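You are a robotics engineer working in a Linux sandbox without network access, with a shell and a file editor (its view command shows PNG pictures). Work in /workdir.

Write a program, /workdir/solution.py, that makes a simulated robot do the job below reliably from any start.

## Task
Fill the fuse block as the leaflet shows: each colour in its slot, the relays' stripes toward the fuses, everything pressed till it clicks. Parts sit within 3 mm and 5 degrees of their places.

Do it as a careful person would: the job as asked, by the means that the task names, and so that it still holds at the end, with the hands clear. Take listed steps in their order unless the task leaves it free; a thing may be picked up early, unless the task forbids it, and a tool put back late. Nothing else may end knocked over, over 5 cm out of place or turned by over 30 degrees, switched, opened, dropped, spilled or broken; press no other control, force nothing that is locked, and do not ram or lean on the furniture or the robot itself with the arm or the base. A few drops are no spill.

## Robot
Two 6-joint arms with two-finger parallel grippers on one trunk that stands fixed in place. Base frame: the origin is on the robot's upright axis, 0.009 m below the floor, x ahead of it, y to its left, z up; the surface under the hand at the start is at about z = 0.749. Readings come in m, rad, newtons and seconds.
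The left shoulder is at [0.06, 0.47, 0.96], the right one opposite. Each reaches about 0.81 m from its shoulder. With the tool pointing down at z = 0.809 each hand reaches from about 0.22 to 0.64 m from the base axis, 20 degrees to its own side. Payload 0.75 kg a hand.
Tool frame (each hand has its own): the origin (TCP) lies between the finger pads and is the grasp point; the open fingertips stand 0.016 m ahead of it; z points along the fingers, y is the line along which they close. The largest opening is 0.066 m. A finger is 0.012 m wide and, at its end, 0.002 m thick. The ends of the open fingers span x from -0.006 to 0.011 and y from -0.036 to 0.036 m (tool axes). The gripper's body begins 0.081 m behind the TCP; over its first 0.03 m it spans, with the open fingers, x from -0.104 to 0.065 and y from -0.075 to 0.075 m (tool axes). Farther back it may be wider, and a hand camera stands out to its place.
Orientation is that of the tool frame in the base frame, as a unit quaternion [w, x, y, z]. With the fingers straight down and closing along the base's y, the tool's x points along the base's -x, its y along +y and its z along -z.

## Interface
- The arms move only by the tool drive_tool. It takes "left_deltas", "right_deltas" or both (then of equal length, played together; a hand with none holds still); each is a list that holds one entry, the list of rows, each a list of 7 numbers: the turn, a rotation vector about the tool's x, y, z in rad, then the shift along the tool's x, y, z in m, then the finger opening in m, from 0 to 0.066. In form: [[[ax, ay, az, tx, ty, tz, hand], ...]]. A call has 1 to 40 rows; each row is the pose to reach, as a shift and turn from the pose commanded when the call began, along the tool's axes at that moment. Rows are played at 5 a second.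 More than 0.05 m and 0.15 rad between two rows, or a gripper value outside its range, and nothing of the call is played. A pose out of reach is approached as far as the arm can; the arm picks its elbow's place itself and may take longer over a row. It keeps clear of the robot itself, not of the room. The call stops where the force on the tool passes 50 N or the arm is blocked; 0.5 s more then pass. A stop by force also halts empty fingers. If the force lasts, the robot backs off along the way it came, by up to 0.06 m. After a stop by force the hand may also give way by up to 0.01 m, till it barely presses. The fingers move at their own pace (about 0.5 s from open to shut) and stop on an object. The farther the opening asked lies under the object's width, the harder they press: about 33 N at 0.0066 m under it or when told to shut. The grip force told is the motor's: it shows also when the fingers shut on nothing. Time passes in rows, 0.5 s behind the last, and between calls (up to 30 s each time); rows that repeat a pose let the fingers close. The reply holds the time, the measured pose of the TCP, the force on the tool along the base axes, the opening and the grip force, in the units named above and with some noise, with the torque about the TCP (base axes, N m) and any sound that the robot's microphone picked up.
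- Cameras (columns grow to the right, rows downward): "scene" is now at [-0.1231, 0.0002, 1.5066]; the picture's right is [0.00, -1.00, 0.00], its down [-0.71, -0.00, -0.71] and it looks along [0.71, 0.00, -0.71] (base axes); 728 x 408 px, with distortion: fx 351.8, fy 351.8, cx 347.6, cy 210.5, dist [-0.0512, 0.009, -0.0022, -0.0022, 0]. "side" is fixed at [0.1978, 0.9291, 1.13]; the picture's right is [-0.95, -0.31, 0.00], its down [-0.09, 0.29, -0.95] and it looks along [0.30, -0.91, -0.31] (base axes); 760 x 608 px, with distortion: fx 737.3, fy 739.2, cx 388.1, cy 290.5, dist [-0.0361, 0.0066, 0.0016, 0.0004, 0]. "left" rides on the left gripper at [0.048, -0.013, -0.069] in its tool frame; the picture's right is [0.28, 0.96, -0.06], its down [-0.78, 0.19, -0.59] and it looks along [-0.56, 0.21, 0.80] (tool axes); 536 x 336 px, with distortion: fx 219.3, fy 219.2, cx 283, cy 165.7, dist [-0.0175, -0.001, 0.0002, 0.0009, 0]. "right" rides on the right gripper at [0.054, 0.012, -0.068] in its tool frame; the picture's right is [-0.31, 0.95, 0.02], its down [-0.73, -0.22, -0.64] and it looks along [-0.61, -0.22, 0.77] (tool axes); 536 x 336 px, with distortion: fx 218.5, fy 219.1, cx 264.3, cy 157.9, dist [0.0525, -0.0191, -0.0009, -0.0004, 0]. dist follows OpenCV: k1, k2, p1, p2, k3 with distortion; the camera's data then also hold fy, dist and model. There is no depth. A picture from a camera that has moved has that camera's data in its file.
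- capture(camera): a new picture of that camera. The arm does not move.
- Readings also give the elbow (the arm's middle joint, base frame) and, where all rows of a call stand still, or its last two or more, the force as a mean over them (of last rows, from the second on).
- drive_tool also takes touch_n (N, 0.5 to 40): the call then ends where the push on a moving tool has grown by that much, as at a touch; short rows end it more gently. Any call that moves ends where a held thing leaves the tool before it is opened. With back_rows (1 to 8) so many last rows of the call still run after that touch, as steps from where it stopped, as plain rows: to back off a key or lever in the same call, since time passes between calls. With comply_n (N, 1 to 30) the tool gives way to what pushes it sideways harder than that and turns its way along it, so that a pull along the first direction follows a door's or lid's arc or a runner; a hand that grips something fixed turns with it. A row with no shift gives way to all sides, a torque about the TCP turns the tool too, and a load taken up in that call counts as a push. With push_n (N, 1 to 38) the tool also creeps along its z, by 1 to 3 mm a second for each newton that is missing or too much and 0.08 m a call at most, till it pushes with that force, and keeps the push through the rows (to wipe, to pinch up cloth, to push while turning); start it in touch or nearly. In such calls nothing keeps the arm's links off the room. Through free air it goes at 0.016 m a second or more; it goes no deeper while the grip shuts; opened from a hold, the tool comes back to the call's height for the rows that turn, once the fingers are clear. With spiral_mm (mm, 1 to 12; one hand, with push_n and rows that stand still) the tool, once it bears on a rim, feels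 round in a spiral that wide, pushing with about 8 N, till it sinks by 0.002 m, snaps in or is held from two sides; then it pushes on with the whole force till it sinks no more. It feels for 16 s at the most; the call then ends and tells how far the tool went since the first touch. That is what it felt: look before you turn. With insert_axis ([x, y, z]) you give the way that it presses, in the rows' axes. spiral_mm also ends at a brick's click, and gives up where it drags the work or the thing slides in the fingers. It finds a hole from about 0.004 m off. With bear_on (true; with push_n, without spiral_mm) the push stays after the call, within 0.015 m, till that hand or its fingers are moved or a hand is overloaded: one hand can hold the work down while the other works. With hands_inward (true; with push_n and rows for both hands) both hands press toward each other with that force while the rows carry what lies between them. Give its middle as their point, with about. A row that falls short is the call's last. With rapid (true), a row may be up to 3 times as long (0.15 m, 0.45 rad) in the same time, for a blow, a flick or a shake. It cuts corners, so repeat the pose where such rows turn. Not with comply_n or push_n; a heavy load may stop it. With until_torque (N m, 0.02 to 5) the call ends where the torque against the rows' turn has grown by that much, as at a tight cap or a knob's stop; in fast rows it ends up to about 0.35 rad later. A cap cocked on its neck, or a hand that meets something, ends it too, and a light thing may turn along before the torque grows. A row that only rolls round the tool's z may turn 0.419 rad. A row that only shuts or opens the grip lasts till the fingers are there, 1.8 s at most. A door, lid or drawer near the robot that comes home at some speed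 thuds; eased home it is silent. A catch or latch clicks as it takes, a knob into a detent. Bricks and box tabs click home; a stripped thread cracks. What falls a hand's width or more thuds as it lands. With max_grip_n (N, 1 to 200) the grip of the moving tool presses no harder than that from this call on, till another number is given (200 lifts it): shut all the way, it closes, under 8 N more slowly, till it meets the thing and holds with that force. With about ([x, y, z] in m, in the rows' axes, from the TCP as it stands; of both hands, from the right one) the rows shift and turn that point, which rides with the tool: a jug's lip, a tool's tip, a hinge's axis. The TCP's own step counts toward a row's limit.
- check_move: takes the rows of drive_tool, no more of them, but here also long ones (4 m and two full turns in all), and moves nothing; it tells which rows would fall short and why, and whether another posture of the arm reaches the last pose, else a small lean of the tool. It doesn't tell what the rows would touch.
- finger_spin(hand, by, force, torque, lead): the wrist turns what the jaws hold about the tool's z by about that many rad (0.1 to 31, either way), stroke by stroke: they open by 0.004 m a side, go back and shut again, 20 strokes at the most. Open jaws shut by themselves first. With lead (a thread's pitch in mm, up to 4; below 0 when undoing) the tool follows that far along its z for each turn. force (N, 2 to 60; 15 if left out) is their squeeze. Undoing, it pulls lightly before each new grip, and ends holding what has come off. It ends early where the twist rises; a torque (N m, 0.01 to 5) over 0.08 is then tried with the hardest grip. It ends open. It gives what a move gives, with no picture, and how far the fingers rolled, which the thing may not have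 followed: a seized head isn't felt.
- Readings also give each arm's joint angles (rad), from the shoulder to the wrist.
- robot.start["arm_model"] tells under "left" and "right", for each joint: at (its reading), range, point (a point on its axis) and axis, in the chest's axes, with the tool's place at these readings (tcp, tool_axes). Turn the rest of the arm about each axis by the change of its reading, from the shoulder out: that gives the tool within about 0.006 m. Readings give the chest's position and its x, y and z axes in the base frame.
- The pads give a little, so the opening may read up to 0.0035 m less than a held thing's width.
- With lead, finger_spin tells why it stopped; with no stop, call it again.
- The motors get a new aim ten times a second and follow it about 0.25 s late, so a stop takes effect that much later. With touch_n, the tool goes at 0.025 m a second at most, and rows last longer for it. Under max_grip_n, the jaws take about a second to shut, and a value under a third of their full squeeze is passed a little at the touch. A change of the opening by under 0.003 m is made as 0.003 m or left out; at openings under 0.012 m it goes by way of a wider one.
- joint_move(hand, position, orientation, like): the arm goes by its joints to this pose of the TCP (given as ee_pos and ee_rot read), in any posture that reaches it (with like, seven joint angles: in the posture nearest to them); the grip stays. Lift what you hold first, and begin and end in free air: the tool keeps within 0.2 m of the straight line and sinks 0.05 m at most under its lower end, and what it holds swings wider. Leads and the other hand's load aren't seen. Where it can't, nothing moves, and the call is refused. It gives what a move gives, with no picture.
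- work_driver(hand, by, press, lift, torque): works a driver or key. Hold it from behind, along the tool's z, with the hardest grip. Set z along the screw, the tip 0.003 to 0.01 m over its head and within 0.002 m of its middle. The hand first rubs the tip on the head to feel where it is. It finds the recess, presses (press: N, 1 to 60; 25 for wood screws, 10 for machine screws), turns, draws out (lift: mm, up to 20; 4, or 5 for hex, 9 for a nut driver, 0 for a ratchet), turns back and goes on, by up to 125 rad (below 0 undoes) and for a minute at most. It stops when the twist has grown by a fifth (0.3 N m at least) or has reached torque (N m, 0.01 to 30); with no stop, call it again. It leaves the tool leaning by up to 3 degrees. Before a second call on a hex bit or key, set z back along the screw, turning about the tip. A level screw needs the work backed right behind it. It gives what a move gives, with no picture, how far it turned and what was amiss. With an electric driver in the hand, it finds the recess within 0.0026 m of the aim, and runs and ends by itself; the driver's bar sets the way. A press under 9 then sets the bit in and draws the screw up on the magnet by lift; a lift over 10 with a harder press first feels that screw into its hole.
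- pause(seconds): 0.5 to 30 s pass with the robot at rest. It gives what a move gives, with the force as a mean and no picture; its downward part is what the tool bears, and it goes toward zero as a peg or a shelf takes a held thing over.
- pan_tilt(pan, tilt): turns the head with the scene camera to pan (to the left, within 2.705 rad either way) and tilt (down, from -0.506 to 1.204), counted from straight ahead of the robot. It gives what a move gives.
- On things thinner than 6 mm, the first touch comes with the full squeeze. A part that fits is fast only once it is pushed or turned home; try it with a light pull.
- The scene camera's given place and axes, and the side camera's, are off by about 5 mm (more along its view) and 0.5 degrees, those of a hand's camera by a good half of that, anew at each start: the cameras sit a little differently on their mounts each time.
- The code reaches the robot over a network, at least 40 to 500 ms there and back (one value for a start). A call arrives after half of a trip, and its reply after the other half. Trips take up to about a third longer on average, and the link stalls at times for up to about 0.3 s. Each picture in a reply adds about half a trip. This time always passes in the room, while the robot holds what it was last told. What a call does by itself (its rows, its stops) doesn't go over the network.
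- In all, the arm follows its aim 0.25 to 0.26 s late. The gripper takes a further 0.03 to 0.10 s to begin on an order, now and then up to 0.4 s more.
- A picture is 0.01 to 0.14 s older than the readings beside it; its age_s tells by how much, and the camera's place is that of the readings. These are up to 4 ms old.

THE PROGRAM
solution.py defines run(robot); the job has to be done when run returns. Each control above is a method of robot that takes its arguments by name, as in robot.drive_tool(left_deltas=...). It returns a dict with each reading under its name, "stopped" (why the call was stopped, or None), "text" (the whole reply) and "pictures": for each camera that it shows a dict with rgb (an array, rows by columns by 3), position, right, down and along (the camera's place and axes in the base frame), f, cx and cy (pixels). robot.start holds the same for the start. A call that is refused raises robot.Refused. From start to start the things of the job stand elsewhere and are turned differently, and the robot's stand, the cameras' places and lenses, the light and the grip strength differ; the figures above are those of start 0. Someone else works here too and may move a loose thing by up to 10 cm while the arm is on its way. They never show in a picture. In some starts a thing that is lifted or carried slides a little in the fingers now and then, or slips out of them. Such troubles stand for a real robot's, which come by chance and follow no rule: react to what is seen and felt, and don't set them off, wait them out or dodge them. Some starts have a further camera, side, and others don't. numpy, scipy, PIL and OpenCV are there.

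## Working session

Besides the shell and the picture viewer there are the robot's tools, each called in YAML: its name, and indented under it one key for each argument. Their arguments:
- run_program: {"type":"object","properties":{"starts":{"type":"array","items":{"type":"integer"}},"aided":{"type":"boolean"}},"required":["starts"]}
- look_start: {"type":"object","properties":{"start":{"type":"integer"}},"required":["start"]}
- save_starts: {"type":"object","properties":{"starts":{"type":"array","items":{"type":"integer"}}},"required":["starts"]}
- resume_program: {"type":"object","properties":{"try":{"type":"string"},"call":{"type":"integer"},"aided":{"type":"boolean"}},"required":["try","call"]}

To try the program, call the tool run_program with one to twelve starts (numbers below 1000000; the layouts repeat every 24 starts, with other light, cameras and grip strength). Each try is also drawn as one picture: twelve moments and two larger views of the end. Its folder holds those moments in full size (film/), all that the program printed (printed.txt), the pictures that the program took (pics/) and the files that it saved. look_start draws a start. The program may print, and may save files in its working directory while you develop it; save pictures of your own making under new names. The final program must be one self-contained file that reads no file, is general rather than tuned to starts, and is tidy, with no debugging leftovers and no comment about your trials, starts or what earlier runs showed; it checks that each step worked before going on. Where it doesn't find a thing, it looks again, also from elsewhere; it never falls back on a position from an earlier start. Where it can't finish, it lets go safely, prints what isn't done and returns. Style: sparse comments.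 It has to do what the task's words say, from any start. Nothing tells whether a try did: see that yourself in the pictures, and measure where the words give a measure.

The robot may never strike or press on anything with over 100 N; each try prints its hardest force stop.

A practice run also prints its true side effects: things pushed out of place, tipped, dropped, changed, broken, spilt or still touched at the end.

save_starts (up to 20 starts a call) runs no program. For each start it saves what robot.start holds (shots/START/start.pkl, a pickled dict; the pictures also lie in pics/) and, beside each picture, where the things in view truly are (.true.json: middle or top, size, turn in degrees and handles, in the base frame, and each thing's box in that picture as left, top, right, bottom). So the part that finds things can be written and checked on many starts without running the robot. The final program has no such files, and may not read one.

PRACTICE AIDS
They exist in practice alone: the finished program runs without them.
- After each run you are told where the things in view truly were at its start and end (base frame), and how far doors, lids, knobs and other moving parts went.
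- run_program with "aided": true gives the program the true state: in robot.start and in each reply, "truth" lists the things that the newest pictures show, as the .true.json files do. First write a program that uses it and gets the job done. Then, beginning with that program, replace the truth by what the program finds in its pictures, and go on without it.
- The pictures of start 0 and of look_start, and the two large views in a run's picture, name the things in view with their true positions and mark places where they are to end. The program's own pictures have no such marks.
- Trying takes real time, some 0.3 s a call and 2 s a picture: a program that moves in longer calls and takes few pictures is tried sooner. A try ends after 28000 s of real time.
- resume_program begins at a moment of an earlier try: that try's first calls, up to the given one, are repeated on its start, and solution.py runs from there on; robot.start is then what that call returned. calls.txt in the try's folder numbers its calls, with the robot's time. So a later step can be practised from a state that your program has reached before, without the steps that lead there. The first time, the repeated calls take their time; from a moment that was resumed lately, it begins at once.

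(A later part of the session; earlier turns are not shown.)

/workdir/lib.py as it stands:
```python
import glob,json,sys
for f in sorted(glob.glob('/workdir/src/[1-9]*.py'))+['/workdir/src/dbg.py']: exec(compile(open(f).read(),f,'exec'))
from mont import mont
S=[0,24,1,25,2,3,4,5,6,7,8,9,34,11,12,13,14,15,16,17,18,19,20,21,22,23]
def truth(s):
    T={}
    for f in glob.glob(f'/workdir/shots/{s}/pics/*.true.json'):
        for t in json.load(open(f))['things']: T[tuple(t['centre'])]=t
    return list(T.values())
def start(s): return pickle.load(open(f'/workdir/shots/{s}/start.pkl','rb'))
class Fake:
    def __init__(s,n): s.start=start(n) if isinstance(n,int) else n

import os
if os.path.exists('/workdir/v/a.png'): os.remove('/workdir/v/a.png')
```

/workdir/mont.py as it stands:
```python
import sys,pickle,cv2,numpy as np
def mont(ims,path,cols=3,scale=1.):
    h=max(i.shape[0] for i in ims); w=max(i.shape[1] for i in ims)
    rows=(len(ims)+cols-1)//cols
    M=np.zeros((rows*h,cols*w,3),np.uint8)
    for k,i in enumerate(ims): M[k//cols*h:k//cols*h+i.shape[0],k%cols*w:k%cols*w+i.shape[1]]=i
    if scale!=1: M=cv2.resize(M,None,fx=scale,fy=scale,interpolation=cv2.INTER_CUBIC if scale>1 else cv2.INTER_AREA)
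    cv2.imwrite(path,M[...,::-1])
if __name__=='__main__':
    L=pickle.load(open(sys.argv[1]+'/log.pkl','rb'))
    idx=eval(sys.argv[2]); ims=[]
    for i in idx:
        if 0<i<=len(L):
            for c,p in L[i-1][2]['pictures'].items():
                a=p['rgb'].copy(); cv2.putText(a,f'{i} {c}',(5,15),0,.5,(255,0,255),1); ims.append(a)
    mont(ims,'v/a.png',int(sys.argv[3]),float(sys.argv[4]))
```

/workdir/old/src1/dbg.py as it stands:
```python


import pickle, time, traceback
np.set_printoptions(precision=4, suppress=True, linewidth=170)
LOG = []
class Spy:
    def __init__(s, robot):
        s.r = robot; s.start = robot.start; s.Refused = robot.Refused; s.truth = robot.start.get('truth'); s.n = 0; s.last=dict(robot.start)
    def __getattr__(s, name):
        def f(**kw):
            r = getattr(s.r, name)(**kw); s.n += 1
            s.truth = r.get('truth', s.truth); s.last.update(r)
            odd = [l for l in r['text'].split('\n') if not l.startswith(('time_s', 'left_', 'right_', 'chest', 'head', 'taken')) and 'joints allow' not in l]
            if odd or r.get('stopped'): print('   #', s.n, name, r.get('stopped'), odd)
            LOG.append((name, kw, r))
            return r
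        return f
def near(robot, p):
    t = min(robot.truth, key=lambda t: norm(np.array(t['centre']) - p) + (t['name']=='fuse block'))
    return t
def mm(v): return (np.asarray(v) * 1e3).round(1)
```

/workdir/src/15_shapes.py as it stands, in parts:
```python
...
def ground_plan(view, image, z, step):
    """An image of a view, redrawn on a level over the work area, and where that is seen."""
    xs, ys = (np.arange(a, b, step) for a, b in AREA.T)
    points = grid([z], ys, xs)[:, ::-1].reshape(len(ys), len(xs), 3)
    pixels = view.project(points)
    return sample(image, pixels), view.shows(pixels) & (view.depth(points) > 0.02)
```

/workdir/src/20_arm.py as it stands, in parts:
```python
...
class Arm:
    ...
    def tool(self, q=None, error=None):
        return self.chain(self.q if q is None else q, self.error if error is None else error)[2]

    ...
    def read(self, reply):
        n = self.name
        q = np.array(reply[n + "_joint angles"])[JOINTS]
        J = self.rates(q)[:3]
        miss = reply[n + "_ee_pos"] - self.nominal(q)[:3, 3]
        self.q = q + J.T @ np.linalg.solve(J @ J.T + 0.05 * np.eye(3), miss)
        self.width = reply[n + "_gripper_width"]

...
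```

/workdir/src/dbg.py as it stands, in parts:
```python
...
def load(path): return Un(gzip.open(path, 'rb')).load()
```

run_program:
  starts: [14,15,16,17,18,19,20,21,22,23]
  aided: true

```text
start 14: the program ran to its end; ended at 201 s after 168 calls; force stops 0; side effects: none; picture: runs/018_start14/film.png
truly, at the start (base frame, m): fuse block middle [0.578, -0.075, 0.766], turned -89.0 degrees; cube relay middle [0.679, -0.412, 0.746], turned 129.0 degrees; cube relay middle [0.541, -0.333, 0.76], turned 149.0 degrees; cube relay middle [0.537, -0.278, 0.76], turned -86.0 degrees; cube relay middle [0.671, -0.332, 0.746], turned 52.0 degrees; cube relay middle [0.475, -0.304, 0.754], turned -61.0 degrees; flasher can middle [0.404, -0.233, 0.747], turned -3.0 degrees; blade fuse middle [0.712, 0.216, 0.736], turned 180.0 degrees; blade fuse middle [0.687, 0.354, 0.736], turned 100.0 degrees; blade fuse middle [0.459, 0.39, 0.736], turned 86.0 degrees; blade fuse middle [0.731, 0.282, 0.736], turned -135.0 degrees; blade fuse middle [0.365, 0.016, 0.736], turned -55.0 degrees; blade fuse middle [0.486, 0.114, 0.739], turned 3.0 degrees; blade fuse middle [0.526, 0.214, 0.759], turned -84.0 degrees; blade fuse middle [0.57, 0.219, 0.759], turned -84.0 degrees; blade fuse middle [0.544, 0.411, 0.736], turned 162.0 degrees
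truly, at the end (base frame, m): fuse block middle [0.578, -0.075, 0.766], turned -89.0 degrees; cube relay middle [0.752, -0.402, 0.746], turned 122.0 degrees; cube relay middle [0.541, -0.333, 0.76], turned 149.0 degrees; cube relay middle [0.537, -0.278, 0.76], turned -86.0 degrees; cube relay middle [0.671, -0.332, 0.746], turned 52.0 degrees; cube relay middle [0.475, -0.304, 0.754], turned -61.0 degrees; flasher can middle [0.404, -0.233, 0.747], turned -3.0 degrees; blade fuse middle [0.712, 0.216, 0.736], turned 180.0 degrees; blade fuse middle [0.687, 0.354, 0.736], turned 100.0 degrees; blade fuse middle [0.459, 0.39, 0.736], turned 86.0 degrees; blade fuse middle [0.731, 0.282, 0.736], turned -135.0 degrees; blade fuse middle [0.365, 0.016, 0.736], turned -55.0 degrees; blade fuse middle [0.476, 0.117, 0.739], turned 20.0 degrees; blade fuse middle [0.508, 0.221, 0.759], turned -84.0 degrees; blade fuse middle [0.551, 0.226, 0.759], turned -84.0 degrees; blade fuse middle [0.544, 0.411, 0.736], turned 162.0 degrees

start 15: the program ran to its end; ended at 268 s after 168 calls; force stops 0; side effects: none; picture: runs/018_start15/film.png
truly, at the start (base frame, m): fuse block middle [0.503, 0.088, 0.778], turned -91.0 degrees; cube relay middle [0.374, 0.026, 0.758], turned 168.0 degrees; cube relay middle [0.483, -0.128, 0.772], turned -89.0 degrees; cube relay middle [0.484, -0.183, 0.772], turned 39.0 degrees; cube relay middle [0.365, -0.186, 0.758], turned -9.0 degrees; cube relay middle [0.369, -0.081, 0.758], turned 49.0 degrees; flasher can middle [0.608, -0.175, 0.759], turned -134.0 degrees; blade fuse middle [0.535, 0.52, 0.748], turned 175.0 degrees; blade fuse middle [0.366, 0.251, 0.748], turned -139.0 degrees; blade fuse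 middle [0.463, 0.453, 0.751], turned -167.0 degrees; blade fuse middle [0.333, 0.439, 0.748], turned 77.0 degrees; blade fuse middle [0.616, 0.44, 0.748], turned 102.0 degrees; blade fuse middle [0.696, 0.419, 0.748], turned -16.0 degrees; blade fuse middle [0.447, 0.356, 0.771], turned -81.0 degrees; blade fuse middle [0.491, 0.363, 0.771], turned -79.0 degrees; blade fuse middle [0.364, 0.304, 0.748], turned -69.0 degrees
truly, at the end (base frame, m): fuse block middle [0.503, 0.088, 0.778], turned -91.0 degrees; cube relay middle [0.374, 0.026, 0.758], turned 168.0 degrees; cube relay middle [0.483, -0.128, 0.772], turned -89.0 degrees; cube relay middle [0.484, -0.183, 0.772], turned 39.0 degrees; cube relay middle [0.365, -0.186, 0.758], turned -9.0 degrees; cube relay middle [0.369, -0.081, 0.758], turned 49.0 degrees; flasher can middle [0.608, -0.175, 0.759], turned -134.0 degrees; blade fuse middle [0.535, 0.52, 0.748], turned 175.0 degrees; blade fuse middle [0.366, 0.251, 0.748], turned -139.0 degrees; blade fuse middle [0.463, 0.453, 0.751], turned -167.0 degrees; blade fuse middle [0.333, 0.439, 0.748], turned 77.0 degrees; blade fuse middle [0.616, 0.44, 0.748], turned 102.0 degrees; blade fuse middle [0.696, 0.419, 0.748], turned -16.0 degrees; blade fuse middle [0.447, 0.356, 0.771], turned -81.0 degrees; blade fuse middle [0.491, 0.363, 0.771], turned -79.0 degrees; blade fuse middle [0.364, 0.304, 0.748], turned -69.0 degrees

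start 16: the program ran to its end; ended at 234 s after 168 calls; force stops 0; side effects: none; picture: runs/018_start16/film.png
truly, at the start (base frame, m): fuse block middle [0.507, 0.086, 0.779], turned -64.0 degrees; cube relay middle [0.598, -0.325, 0.759], turned -11.0 degrees; cube relay middle [0.434, 0.399, 0.773], turned 150.0 degrees; cube relay middle [0.458, 0.35, 0.773], turned -13.0 degrees; cube relay middle [0.532, -0.327, 0.759], turned 56.0 degrees; cube relay middle [0.448, -0.22, 0.759], turned 76.0 degrees; flasher can middle [0.395, -0.076, 0.76], turned -40.0 degrees; blade fuse middle [0.335, 0.124, 0.749], turned -121.0 degrees; blade fuse middle [0.544, 0.503, 0.749], turned -91.0 degrees; blade fuse middle [0.271, 0.178, 0.749], turned -125.0 degrees; blade fuse middle [0.539, 0.443, 0.749], turned -93.0 degrees; blade fuse middle [0.308, 0.488, 0.749], turned 56.0 degrees; blade fuse middle [0.604, 0.233, 0.749], turned 104.0 degrees; blade fuse middle [0.574, -0.183, 0.772], turned -81.0 degrees; blade fuse middle [0.617, -0.176, 0.772], turned -81.0 degrees; blade fuse middle [0.456, 0.495, 0.749], turned 85.0 degrees
truly, at the end (base frame, m): fuse block middle [0.507, 0.086, 0.779], turned -64.0 degrees; cube relay middle [0.598, -0.325, 0.759], turned -11.0 degrees; cube relay middle [0.434, 0.399, 0.773], turned 169.0 degrees; cube relay middle [0.458, 0.35, 0.773], turned -13.0 degrees; cube relay middle [0.532, -0.327, 0.759], turned 56.0 degrees; cube relay middle [0.448, -0.22, 0.759], turned 76.0 degrees; flasher can middle [0.395, -0.076, 0.76], turned -40.0 degrees; blade fuse middle [0.335, 0.124, 0.749], turned -121.0 degrees; blade fuse middle [0.544, 0.503, 0.749], turned -91.0 degrees; blade fuse middle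 [0.271, 0.178, 0.749], turned -125.0 degrees; blade fuse middle [0.539, 0.443, 0.749], turned -93.0 degrees; blade fuse middle [0.308, 0.488, 0.749], turned 56.0 degrees; blade fuse middle [0.604, 0.233, 0.749], turned 104.0 degrees; blade fuse middle [0.574, -0.183, 0.772], turned -81.0 degrees; blade fuse middle [0.617, -0.176, 0.772], turned -81.0 degrees; blade fuse middle [0.456, 0.495, 0.749], turned 85.0 degrees

start 17: the program ran to its end; ended at 234 s after 168 calls; force stops 0; side effects: pdc board b was pushed out of place; picture: runs/018_start17/film.png
truly, at the start (base frame, m): fuse block middle [0.501, 0.01, 0.772], turned -82.0 degrees; cube relay middle [0.689, -0.32, 0.752], turned 163.0 degrees; cube relay middle [0.471, 0.334, 0.766], turned -83.0 degrees; cube relay middle [0.478, 0.28, 0.766], turned -83.0 degrees; cube relay middle [0.397, -0.121, 0.752], turned -11.0 degrees; cube relay middle [0.571, -0.352, 0.752], turned 3.0 degrees; flasher can middle [0.407, -0.216, 0.753], turned 77.0 degrees; blade fuse middle [0.338, 0.07, 0.742], turned 84.0 degrees; blade fuse middle [0.522, 0.476, 0.742], turned -100.0 degrees; blade fuse middle [0.356, 0.137, 0.742], turned -1.0 degrees; blade fuse middle [0.684, 0.38, 0.742], turned 5.0 degrees; blade fuse middle [0.277, 0.256, 0.742], turned 166.0 degrees; blade fuse middle [0.446, 0.412, 0.742], turned 98.0 degrees; blade fuse middle [0.524, -0.251, 0.765], turned -89.0 degrees; blade fuse middle [0.568, -0.25, 0.765], turned -89.0 degrees; blade fuse middle [0.323, 0.322, 0.742], turned 11.0 degrees
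truly, at the end (base frame, m): fuse block middle [0.501, 0.01, 0.772], turned -82.0 degrees; cube relay middle [0.689, -0.32, 0.752], turned 163.0 degrees; cube relay middle [0.443, 0.423, 0.766], turned -91.0 degrees; cube relay middle [0.442, 0.367, 0.766], turned -145.0 degrees; cube relay middle [0.397, -0.121, 0.752], turned -11.0 degrees; cube relay middle [0.571, -0.352, 0.752], turned 3.0 degrees; flasher can middle [0.407, -0.216, 0.753], turned 77.0 degrees; blade fuse middle [0.338, 0.07, 0.742], turned 84.0 degrees; blade fuse middle [0.522, 0.476, 0.742], turned -100.0 degrees; blade fuse middle [0.356, 0.137, 0.742], turned -1.0 degrees; blade fuse middle [0.684, 0.38, 0.742], turned 5.0 degrees; blade fuse middle [0.277, 0.256, 0.742], turned 166.0 degrees; blade fuse middle [0.46, 0.484, 0.742], turned 20.0 degrees; blade fuse middle [0.524, -0.251, 0.765], turned -89.0 degrees; blade fuse middle [0.568, -0.25, 0.765], turned -89.0 degrees; blade fuse middle [0.323, 0.322, 0.742], turned 11.0 degrees

start 18: the program ran to its end; ended at 237 s after 168 calls; force stops 0; side effects: none; picture: runs/018_start18/film.png
truly, at the start (base frame, m): fuse block middle [0.489, 0.093, 0.775], turned -90.0 degrees; cube relay middle [0.479, -0.114, 0.763], turned 152.0 degrees; cube relay middle [0.554, -0.111, 0.769], turned 142.0 degrees; cube relay middle [0.566, -0.165, 0.769], turned 60.0 degrees; cube relay middle [0.569, -0.272, 0.755], turned -74.0 degrees; cube relay middle [0.628, -0.299, 0.755], turned -27.0 degrees; flasher can middle [0.709, -0.184, 0.755], turned -20.0 degrees; blade fuse middle [0.644, 0.497, 0.745], turned 73.0 degrees; blade fuse middle [0.307, 0.225, 0.745], turned -12.0 degrees; blade fuse middle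 [0.216, 0.301, 0.745], turned 15.0 degrees; blade fuse middle [0.539, 0.286, 0.745], turned 16.0 degrees; blade fuse middle [0.264, 0.365, 0.745], turned -138.0 degrees; blade fuse middle [0.474, 0.477, 0.75], turned 138.0 degrees; blade fuse middle [0.413, 0.373, 0.768], turned -83.0 degrees; blade fuse middle [0.457, 0.379, 0.768], turned -83.0 degrees; blade fuse middle [0.557, 0.378, 0.745], turned 138.0 degrees
truly, at the end (base frame, m): fuse block middle [0.489, 0.093, 0.775], turned -90.0 degrees; cube relay middle [0.481, -0.111, 0.763], turned 147.0 degrees; cube relay middle [0.629, -0.037, 0.755], turned 53.0 degrees; cube relay middle [0.567, -0.163, 0.769], turned 59.0 degrees; cube relay middle [0.569, -0.272, 0.755], turned -74.0 degrees; cube relay middle [0.628, -0.299, 0.755], turned -27.0 degrees; flasher can middle [0.709, -0.184, 0.755], turned -20.0 degrees; blade fuse middle [0.644, 0.497, 0.745], turned 73.0 degrees; blade fuse middle [0.307, 0.225, 0.745], turned -12.0 degrees; blade fuse middle [0.216, 0.301, 0.745], turned 15.0 degrees; blade fuse middle [0.539, 0.286, 0.745], turned 16.0 degrees; blade fuse middle [0.264, 0.365, 0.745], turned -138.0 degrees; blade fuse middle [0.474, 0.477, 0.75], turned 138.0 degrees; blade fuse middle [0.413, 0.373, 0.768], turned -83.0 degrees; blade fuse middle [0.457, 0.379, 0.768], turned -83.0 degrees; blade fuse middle [0.557, 0.378, 0.745], turned 138.0 degrees

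start 19: the program ran to its end; ended at 224 s after 168 calls; force stops 0; side effects: none; picture: runs/018_start19/film.png
truly, at the start (base frame, m): fuse block middle [0.501, 0.125, 0.765], turned -93.0 degrees; cube relay middle [0.465, -0.274, 0.745], turned -113.0 degrees; cube relay middle [0.52, 0.413, 0.76], turned 77.0 degrees; cube relay middle [0.508, 0.36, 0.76], turned -58.0 degrees; cube relay middle [0.582, 0.348, 0.753], turned 162.0 degrees; cube relay middle [0.368, -0.224, 0.745], turned 59.0 degrees; flasher can middle [0.615, -0.208, 0.746], turned 73.0 degrees; blade fuse middle [0.439, -0.141, 0.75], turned 89.0 degrees; blade fuse middle [0.548, 0.291, 0.736], turned -174.0 degrees; blade fuse middle [0.702, 0.365, 0.736], turned -171.0 degrees; blade fuse middle [0.598, 0.52, 0.736], turned 0.0 degrees; blade fuse middle [0.676, 0.452, 0.736], turned 31.0 degrees; blade fuse middle [0.321, 0.23, 0.736], turned -67.0 degrees; blade fuse middle [0.46, -0.129, 0.758], turned -91.0 degrees; blade fuse middle [0.505, -0.13, 0.758], turned 89.0 degrees; blade fuse middle [0.407, 0.561, 0.736], turned -52.0 degrees
truly, at the end (base frame, m): fuse block middle [0.501, 0.125, 0.765], turned -93.0 degrees; cube relay middle [0.465, -0.274, 0.745], turned -113.0 degrees; cube relay middle [0.52, 0.413, 0.76], turned 77.0 degrees; cube relay middle [0.508, 0.36, 0.76], turned -58.0 degrees; cube relay middle [0.582, 0.348, 0.753], turned 162.0 degrees; cube relay middle [0.368, -0.224, 0.745], turned 59.0 degrees; flasher can middle [0.615, -0.208, 0.746], turned 73.0 degrees; blade fuse middle [0.439, -0.141, 0.75], turned 89.0 degrees; blade fuse middle [0.548, 0.291, 0.736], turned -174.0 degrees; blade fuse middle [0.702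, 0.365, 0.736], turned -171.0 degrees; blade fuse middle [0.598, 0.52, 0.736], turned 0.0 degrees; blade fuse middle [0.676, 0.452, 0.736], turned 31.0 degrees; blade fuse middle [0.321, 0.23, 0.736], turned -67.0 degrees; blade fuse middle [0.46, -0.129, 0.758], turned -91.0 degrees; blade fuse middle [0.505, -0.13, 0.758], turned 89.0 degrees; blade fuse middle [0.407, 0.561, 0.736], turned -52.0 degrees

start 20: the program ran to its end; ended at 213 s after 168 calls; force stops 0; side effects: pdc flasher is still touched; pdc board b was pushed out of place; picture: runs/018_start20/film.png
truly, at the start (base frame, m): fuse block middle [0.516, -0.013, 0.778], turned -90.0 degrees; cube relay middle [0.586, -0.41, 0.758], turned 13.0 degrees; cube relay middle [0.527, -0.22, 0.772], turned -85.0 degrees; cube relay middle [0.532, -0.275, 0.772], turned -128.0 degrees; cube relay middle [0.435, -0.324, 0.763], turned -175.0 degrees; cube relay middle [0.683, -0.275, 0.758], turned 137.0 degrees; flasher can middle [0.407, -0.256, 0.759], turned -111.0 degrees; blade fuse middle [0.358, 0.366, 0.748], turned 81.0 degrees; blade fuse middle [0.343, 0.164, 0.748], turned 66.0 degrees; blade fuse middle [0.438, 0.167, 0.752], turned 115.0 degrees; blade fuse middle [0.593, 0.159, 0.748], turned -80.0 degrees; blade fuse middle [0.324, 0.373, 0.748], turned -147.0 degrees; blade fuse middle [0.408, -0.006, 0.748], turned 30.0 degrees; blade fuse middle [0.466, 0.271, 0.771], turned -85.0 degrees; blade fuse middle [0.51, 0.275, 0.771], turned -85.0 degrees; blade fuse middle [0.502, 0.388, 0.748], turned 10.0 degrees
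truly, at the end (base frame, m): fuse block middle [0.516, -0.013, 0.778], turned -90.0 degrees; cube relay middle [0.586, -0.41, 0.758], turned 13.0 degrees; cube relay middle [0.424, -0.234, 0.772], turned -62.0 degrees; cube relay middle [0.452, -0.283, 0.772], turned -105.0 degrees; cube relay middle [0.376, -0.365, 0.762], turned -148.0 degrees; cube relay middle [0.683, -0.275, 0.758], turned 137.0 degrees; flasher can middle [0.179, -0.31, 0.759], turned -169.0 degrees; blade fuse middle [0.358, 0.366, 0.748], turned 81.0 degrees; blade fuse middle [0.343, 0.164, 0.748], turned 66.0 degrees; blade fuse middle [0.438, 0.167, 0.752], turned 115.0 degrees; blade fuse middle [0.593, 0.159, 0.748], turned -80.0 degrees; blade fuse middle [0.324, 0.373, 0.748], turned -147.0 degrees; blade fuse middle [0.408, -0.006, 0.748], turned 30.0 degrees; blade fuse middle [0.466, 0.271, 0.771], turned -85.0 degrees; blade fuse middle [0.51, 0.275, 0.771], turned -85.0 degrees; blade fuse middle [0.502, 0.388, 0.748], turned 10.0 degrees

start 21: the program ran to its end; ended at 236 s after 170 calls; force stops 0; side effects: none; picture: runs/018_start21/film.png
truly, at the start (base frame, m): fuse block middle [0.468, 0.054, 0.769], turned -107.0 degrees; cube relay middle [0.4, -0.143, 0.757], turned 110.0 degrees; cube relay middle [0.454, -0.21, 0.763], turned 39.0 degrees; cube relay middle [0.462, -0.156, 0.763], turned 40.0 degrees; cube relay middle [0.404, -0.323, 0.749], turned 149.0 degrees; cube relay middle [0.302, -0.219, 0.749], turned -1.0 degrees; flasher can middle [0.621, -0.164, 0.75], turned -127.0 degrees; blade fuse middle [0.675, 0.43, 0.739], turned 165.0 degrees; blade fuse middle [0.289, 0.107, 0.739], turned -104.0 degrees; blade fuse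 middle [0.36, 0.271, 0.739], turned -75.0 degrees; blade fuse middle [0.508, 0.508, 0.739], turned -164.0 degrees; blade fuse middle [0.496, 0.245, 0.742], turned -4.0 degrees; blade fuse middle [0.292, 0.38, 0.739], turned 45.0 degrees; blade fuse middle [0.493, 0.339, 0.762], turned -98.0 degrees; blade fuse middle [0.536, 0.333, 0.762], turned -98.0 degrees; blade fuse middle [0.547, 0.433, 0.742], turned 112.0 degrees
truly, at the end (base frame, m): fuse block middle [0.468, 0.054, 0.769], turned -107.0 degrees; cube relay middle [0.4, -0.143, 0.757], turned 110.0 degrees; cube relay middle [0.454, -0.21, 0.763], turned 39.0 degrees; cube relay middle [0.462, -0.156, 0.763], turned 40.0 degrees; cube relay middle [0.404, -0.323, 0.749], turned 149.0 degrees; cube relay middle [0.302, -0.219, 0.749], turned -1.0 degrees; flasher can middle [0.621, -0.164, 0.75], turned -127.0 degrees; blade fuse middle [0.675, 0.43, 0.739], turned 165.0 degrees; blade fuse middle [0.289, 0.107, 0.739], turned -104.0 degrees; blade fuse middle [0.36, 0.271, 0.739], turned -75.0 degrees; blade fuse middle [0.508, 0.508, 0.739], turned -164.0 degrees; blade fuse middle [0.496, 0.245, 0.742], turned -4.0 degrees; blade fuse middle [0.292, 0.38, 0.739], turned 45.0 degrees; blade fuse middle [0.493, 0.339, 0.762], turned -98.0 degrees; blade fuse middle [0.536, 0.333, 0.762], turned -98.0 degrees; blade fuse middle [0.547, 0.433, 0.742], turned 112.0 degrees

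start 22: the program ran to its end; ended at 218 s after 168 calls; force stops 0; side effects: none; picture: runs/018_start22/film.png
truly, at the start (base frame, m): fuse block middle [0.569, 0.017, 0.779], turned -97.0 degrees; cube relay middle [0.446, -0.262, 0.767], turned 61.0 degrees; cube relay middle [0.554, -0.258, 0.773], turned 113.0 degrees; cube relay middle [0.535, -0.186, 0.773], turned 121.0 degrees; cube relay middle [0.521, -0.344, 0.763], turned -88.0 degrees; cube relay middle [0.645, -0.302, 0.759], turned -51.0 degrees; flasher can middle [0.601, -0.383, 0.76], turned 14.0 degrees; blade fuse middle [0.553, 0.405, 0.753], turned 106.0 degrees; blade fuse middle [0.301, 0.158, 0.749], turned 157.0 degrees; blade fuse middle [0.677, 0.218, 0.755], turned 105.0 degrees; blade fuse middle [0.399, 0.425, 0.749], turned 67.0 degrees; blade fuse middle [0.458, 0.045, 0.749], turned -19.0 degrees; blade fuse middle [0.484, 0.248, 0.749], turned 70.0 degrees; blade fuse middle [0.575, 0.306, 0.772], turned -88.0 degrees; blade fuse middle [0.619, 0.308, 0.772], turned -88.0 degrees; blade fuse middle [0.643, 0.45, 0.749], turned -140.0 degrees
truly, at the end (base frame, m): fuse block middle [0.569, 0.017, 0.779], turned -97.0 degrees; cube relay middle [0.446, -0.262, 0.767], turned 61.0 degrees; cube relay middle [0.554, -0.258, 0.773], turned 113.0 degrees; cube relay middle [0.535, -0.186, 0.773], turned 121.0 degrees; cube relay middle [0.521, -0.344, 0.763], turned -88.0 degrees; cube relay middle [0.645, -0.302, 0.759], turned -51.0 degrees; flasher can middle [0.601, -0.383, 0.76], turned 14.0 degrees; blade fuse middle [0.553, 0.405, 0.753], turned 106.0 degrees; blade fuse middle [0.301, 0.158, 0.749], turned 157.0 degrees; blade fuse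 middle [0.677, 0.218, 0.755], turned 105.0 degrees; blade fuse middle [0.399, 0.425, 0.749], turned 67.0 degrees; blade fuse middle [0.458, 0.045, 0.749], turned -19.0 degrees; blade fuse middle [0.484, 0.248, 0.749], turned 70.0 degrees; blade fuse middle [0.575, 0.306, 0.772], turned -88.0 degrees; blade fuse middle [0.619, 0.308, 0.772], turned -88.0 degrees; blade fuse middle [0.643, 0.45, 0.749], turned -140.0 degrees

start 23: the program ran to its end; ended at 272 s after 168 calls; force stops 0; side effects: pdc board a was pushed out of place; picture: runs/018_start23/film.png
truly, at the start (base frame, m): fuse block middle [0.564, 0.026, 0.782], turned -93.0 degrees; cube relay middle [0.621, -0.353, 0.764], turned -64.0 degrees; cube relay middle [0.559, -0.255, 0.777], turned 37.0 degrees; cube relay middle [0.555, -0.2, 0.777], turned -34.0 degrees; cube relay middle [0.668, -0.282, 0.766], turned 20.0 degrees; cube relay middle [0.502, -0.293, 0.77], turned 9.0 degrees; flasher can middle [0.447, -0.279, 0.763], turned -160.0 degrees; blade fuse middle [0.66, 0.33, 0.753], turned -20.0 degrees; blade fuse middle [0.386, 0.113, 0.753], turned 47.0 degrees; blade fuse middle [0.349, 0.268, 0.753], turned 130.0 degrees; blade fuse middle [0.515, 0.436, 0.753], turned -156.0 degrees; blade fuse middle [0.363, 0.374, 0.753], turned 105.0 degrees; blade fuse middle [0.425, 0.425, 0.753], turned 84.0 degrees; blade fuse middle [0.48, 0.287, 0.775], turned -80.0 degrees; blade fuse middle [0.524, 0.295, 0.775], turned -80.0 degrees; blade fuse middle [0.567, 0.422, 0.753], turned -100.0 degrees
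truly, at the end (base frame, m): fuse block middle [0.564, 0.026, 0.782], turned -93.0 degrees; cube relay middle [0.621, -0.353, 0.764], turned -64.0 degrees; cube relay middle [0.559, -0.255, 0.777], turned 37.0 degrees; cube relay middle [0.556, -0.201, 0.777], turned -43.0 degrees; cube relay middle [0.668, -0.282, 0.766], turned 20.0 degrees; cube relay middle [0.502, -0.293, 0.77], turned 7.0 degrees; flasher can middle [0.447, -0.279, 0.763], turned -160.0 degrees; blade fuse middle [0.66, 0.33, 0.753], turned -20.0 degrees; blade fuse middle [0.386, 0.113, 0.753], turned 47.0 degrees; blade fuse middle [0.278, 0.261, 0.753], turned 90.0 degrees; blade fuse middle [0.515, 0.436, 0.753], turned -156.0 degrees; blade fuse middle [0.336, 0.391, 0.753], turned 84.0 degrees; blade fuse middle [0.412, 0.441, 0.753], turned 74.0 degrees; blade fuse middle [0.365, 0.285, 0.775], turned -63.0 degrees; blade fuse middle [0.406, 0.305, 0.775], turned -63.0 degrees; blade fuse middle [0.567, 0.422, 0.753], turned -100.0 degrees
```

```bash
cd /workdir && cat runs/018_start20/notes.txt | cut -c1-200 | tail -32; echo; grep -h '#' runs/01[678]_*/notes.txt | cut -d'#' -f2 | cut -c1-150 | sed 's/[0-9.]\+/N/g' | sort | uniq -c | sort -rn | head
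```

```text
9 15.2 calibrate left 25 5.8
11 20.7 calibrate left 29 2.6
13 23.6 calibrate left 28 5.4
15 29.5 calibrate left 32 2.1
17 31.9 calibrate left 25 4.6
19 37.7 calibrate left 24 5.1
21 40.1 survey 0.58 0.17 23 2.5 [ 3.3 29.3 21.6  3.7 -1.3  0.2]
23 42.2 survey 0.44 0.17 10 1.0 [-5.7 31.2  0.2  2.9  3.7 -4.7]
25 44.3 survey 0.32 0.08 23 3.1 [-4.5  6.6 22.7  2.2 -7.8 -7.2]
27 46.5 survey 0.3 0.28 11 2.4 [ 6.5 30.8 -9.9  2.4  5.9 -9.8]
29 48.5 survey 0.32 0.46 0 2.4 [15.3 18.4 -1.5  3.1  4.9 14. ]
31 50.4 survey 0.45 0.33 11 0.9 [-6.1 13.1  2.7  6.2  6.2  2.8]
33 52.4 survey 0.48 0.47 0 0.9 [ 7.6 26.7 -3.6  2.3  4.1  1.7]
35 54.3 survey 0.57 0.33 20 6.5 [-2.9  9.3 19.9 -3.8 -0.7 10. ]
37 56.3 survey 0.66 0.46 0 6.5 [ 6.6  2.4 27.9 -2.7 -4.1 12.2]
39 58.1 survey 0.69 0.3 11 4.5 [-2.4 17.   9.   1.7  4.5  7.8]
90 113.9 calibrate right 20 4.5
92 119.5 calibrate right 32 1.6
94 122.7 calibrate right 25 2.8
96 128.5 calibrate right 27 0.3
98 132.3 calibrate right 21 0.6
100 135.1 calibrate right 26 1.6
104 141.0 survey 0.58 0.17 4 0.6 [ 2.2 15.1  9.7 -2.5  2.1 -8. ]
106 142.9 survey 0.44 0.17 6 2.3 [-6.1 41.7 -3.   4.5 -1.5  3.9]
108 145.0 survey 0.32 0.08 3 1.0 [-6.4 41.  -7.3 -9.6  3.  -5. ]
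110 147.0 survey 0.3 0.28 0 1.0 [ 1.  29.9 -6.5  0.3  0.7  3.6]
112 148.9 survey 0.32 0.46 0 1.0 [ 9.1 21.7  4.   2.8 -5.7  7.1]
114 150.8 survey 0.45 0.33 0 1.0 [ -7.9   2.9  22.8   0.8  -1.1 -10.1]
116 152.6 survey 0.48 0.47 0 1.0 [ 2.   6.8 18.   4.8 -2.8  1.3]
118 154.5 survey 0.57 0.33 0 1.0 [-5.6 17.2  5.1 -4.6  5.3 -7.8]
120 156.6 survey 0.66 0.46 0 1.0 [ 5.1 24.8 20.7 -4.2  1.8 -2.8]
122 158.5 survey 0.69 0.3 4 0.8 [-4.7 35.1 13.  -1.   7.3 -7.7]
```

```bash
cd /workdir && cat > t1.py <<'E'
exec(open('lib.py').read())
D=load('runs/018_start20/data.pkl')
vs=[v for v in D['cal']+D['leaf']+D['survey']+[v for t,vs in D['close'] for v in vs] if v.arm.name=='right']
ims=[]
for i,v in enumerate(vs):
    a=v.rgb.copy(); cv2.putText(a,str(i),(5,30),0,1,(255,0,255),2); ims.append(a); print(i,v.q.round(2),v.arm.tool(v.q)[:3,3])
mont(ims,'v/a.png',6,.6)
E
python t1.py
```

```text
0 [0.55 0.88 0.79 0.52 1.34 1.76] [ 0.5215 -0.0805  0.9052]
1 [ 0.91  0.56  1.92 -2.43  0.45 -0.55] [ 0.4558 -0.0801  0.8433]
2 [ 0.82  0.69  1.35 -0.29  0.62 -2.72] [ 0.4955 -0.0594  0.8458]
3 [0.75 0.55 1.94 2.96 0.41 0.08] [ 0.4706 -0.0903  0.8453]
4 [0.76 0.63 1.59 0.04 0.23 3.  ] [ 0.491  -0.0677  0.8336]
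5 [0.62 0.5  1.78 1.4  0.34 1.39] [ 0.4844 -0.0995  0.8731]
6 [ 0.59  0.84  1.05 -0.4   0.6   0.51] [ 0.6444 -0.1423  0.8681]
7 [0.38 0.95 0.6  0.3  1.55 1.66] [ 0.5826 -0.197   0.9045]
8 [0.52 0.66 1.14 0.25 1.52 0.96] [ 0.4611 -0.187   0.9033]
9 [0.8  0.52 1.4  0.29 1.33 1.19] [ 0.3421 -0.097   0.9033]
10 [0.47 0.18 1.93 0.18 1.31 0.6 ] [ 0.3265 -0.2923  0.9043]
11 [-0.03  0.12  2.01  0.02  1.36  0.16] [ 0.3423 -0.4706  0.9045]
12 [0.2  0.5  1.42 0.18 1.49 0.64] [ 0.4685 -0.3475  0.9055]
13 [-0.09  0.58  1.28  0.09  1.6   0.38] [ 0.4998 -0.4884  0.905 ]
14 [0.14 0.95 0.61 0.23 1.8  0.92] [ 0.5852 -0.352   0.9044]
15 [-0.12  0.92  0.66  0.3   1.52  1.67] [ 0.6458 -0.4829  0.9048]
16 [0.21 0.88 0.73 0.15 1.25 2.49] [ 0.6658 -0.316   0.9041]
17 [-0.04  0.66  1.52  0.6   0.82  1.6 ] [ 0.5868 -0.4123  0.8181]
18 [ 0.17  0.74  1.3  -0.05  1.11  0.92] [ 0.5673 -0.3918  0.809 ]
19 [ 0.11  0.6   1.59 -0.01  0.78 -0.21] [ 0.5537 -0.418   0.8045]
20 [ 0.6   0.58  1.65 -0.5   1.25 -0.78] [ 0.4346 -0.3224  0.8221]
21 [ 0.24  0.35  2.02  0.19  0.7  -1.28] [ 0.4268 -0.3564  0.8099]
22 [ 0.24  0.51  1.73  0.13  1.   -2.26] [ 0.4574 -0.35    0.8088]
23 [ 0.45  0.46  1.83 -0.31  0.33 -2.78] [ 0.5305 -0.2739  0.8307]
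24 [ 0.36  0.98  0.82  0.01  1.51 -2.83] [ 0.5653 -0.2766  0.8169]
25 [ 0.28  0.76  1.23  0.13  1.2  -1.92] [ 0.5482 -0.3042  0.8184]
26 [ 0.41  0.98  0.9  -0.46  0.88 -2.3 ] [ 0.6801 -0.2768  0.8153]
27 [ 0.27  1.11  0.59  0.04  1.29 -0.57] [ 0.6587 -0.2983  0.8033]
28 [ 0.36  1.07  0.67 -0.12  1.23  0.34] [ 0.6489 -0.2745  0.8041]
29 [ 0.57  0.75  1.34 -0.03  1.57  0.  ] [ 0.4055 -0.2541  0.8171]
30 [0.23 0.99 1.17 0.6  1.83 0.59] [ 0.4305 -0.2709  0.8099]
31 [ 0.64  0.3   2.12 -0.17  0.55  0.42] [ 0.3742 -0.2626  0.8076]
32 [0.32 0.75 1.28 0.53 1.15 1.33] [ 0.5263 -0.2207  0.8312]
33 [ 0.55  0.71  1.3  -0.05  1.13  0.77] [ 0.5022 -0.2126  0.8254]
34 [ 0.47  0.58  1.56  0.03  0.83 -0.4 ] [ 0.5032 -0.2424  0.8189]
35 [ 1.11  0.84  1.21 -0.64  0.92 -1.76] [ 0.4052 -0.0032  0.8058]
36 [ 0.97  0.77  1.3  -0.09  0.89  0.17] [ 0.3837 -0.0293  0.7942]
37 [ 0.99  0.98  0.86 -0.04  1.3   1.21] [0.3823 0.001  0.7999]
```

View /workdir/v/a.png

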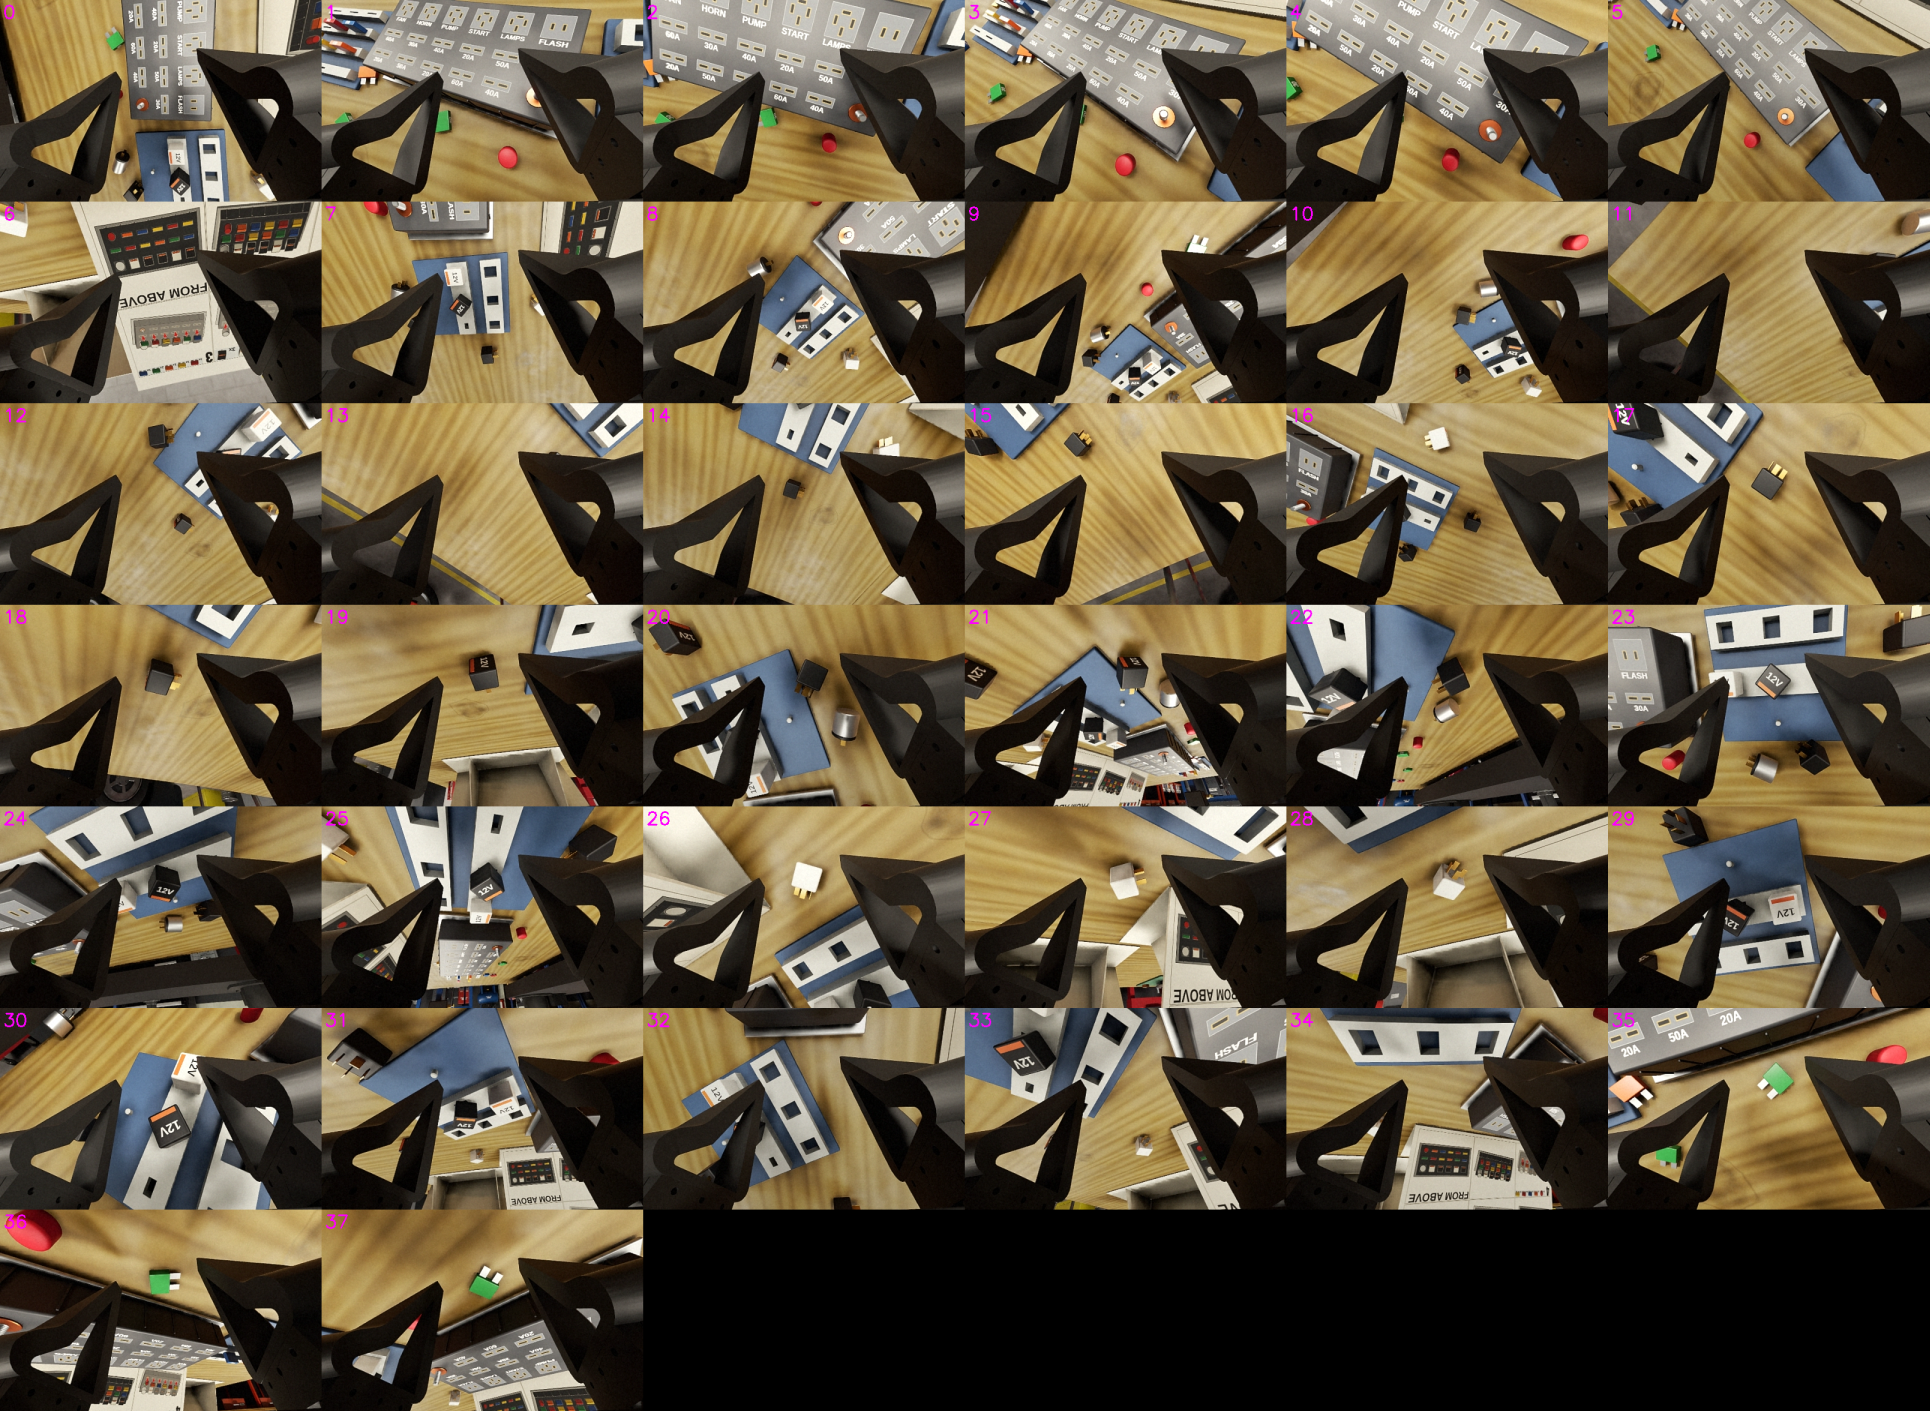

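```bash
cd /workdir && cat >> lib.py <<'E'
RUNS={int(d.split('start')[1]):d for d in sorted(glob.glob('/workdir/runs/01[678]_*'))}
def data(s): return load(RUNS[s]+'/data.pkl')
E
cat > t1.py <<'E'
exec(open('lib.py').read())
ims=[];sz=set()
for s in sorted(RUNS):
    D=data(s); v=D['scene']
    a,seen=ground_plan(v,v.rgb,D['rig'].table+.01,.002); a=np.ascontiguousarray(a.transpose(1,0,2)[::-1,::-1][15:,15:-15]); cv2.putText(a,str(s),(5,30),0,1,(255,0,255),2); ims.append(a)
    for t in D['truth'].values(): sz.add((t['name'],tuple(t['size'])))
    print(s,len(D['leaf']),len(D['survey']),len(D['close']),open(RUNS[s]+'/printed.txt').read()[-200:],end='; ')
print(sz)
mont(ims,'v/a.png',4,.78)
E
python t1.py
```

```text
0 1 20 15 ; 1 1 20 15 ; 2 1 19 15 ; 3 1 20 15 ; 4 1 20 15 ; 5 1 20 15 ; 6 1 20 15 ; 7 2 19 15 ; 8 1 20 16 ; 9 1 19 15 ; 11 2 19 15 ; 12 2 20 15 ; 13 2 20 15 ; 14 1 20 15 ; 15 2 19 15 ; 16 2 19 15 ; 17 1 20 15 ; 18 2 19 15 ; 19 2 19 15 ; 20 1 20 15 ; 21 2 20 15 ; 22 1 20 15 ; 23 1 20 15 ; 34 1 20 15 ; {('cube relay', (0.028, 0.028, 0.037)), ('flasher can', (0.03, 0.03, 0.043)), ('fuse block', (0.3, 0.15, 0.068)), ('blade fuse', (0.029, 0.009, 0.034))}
```

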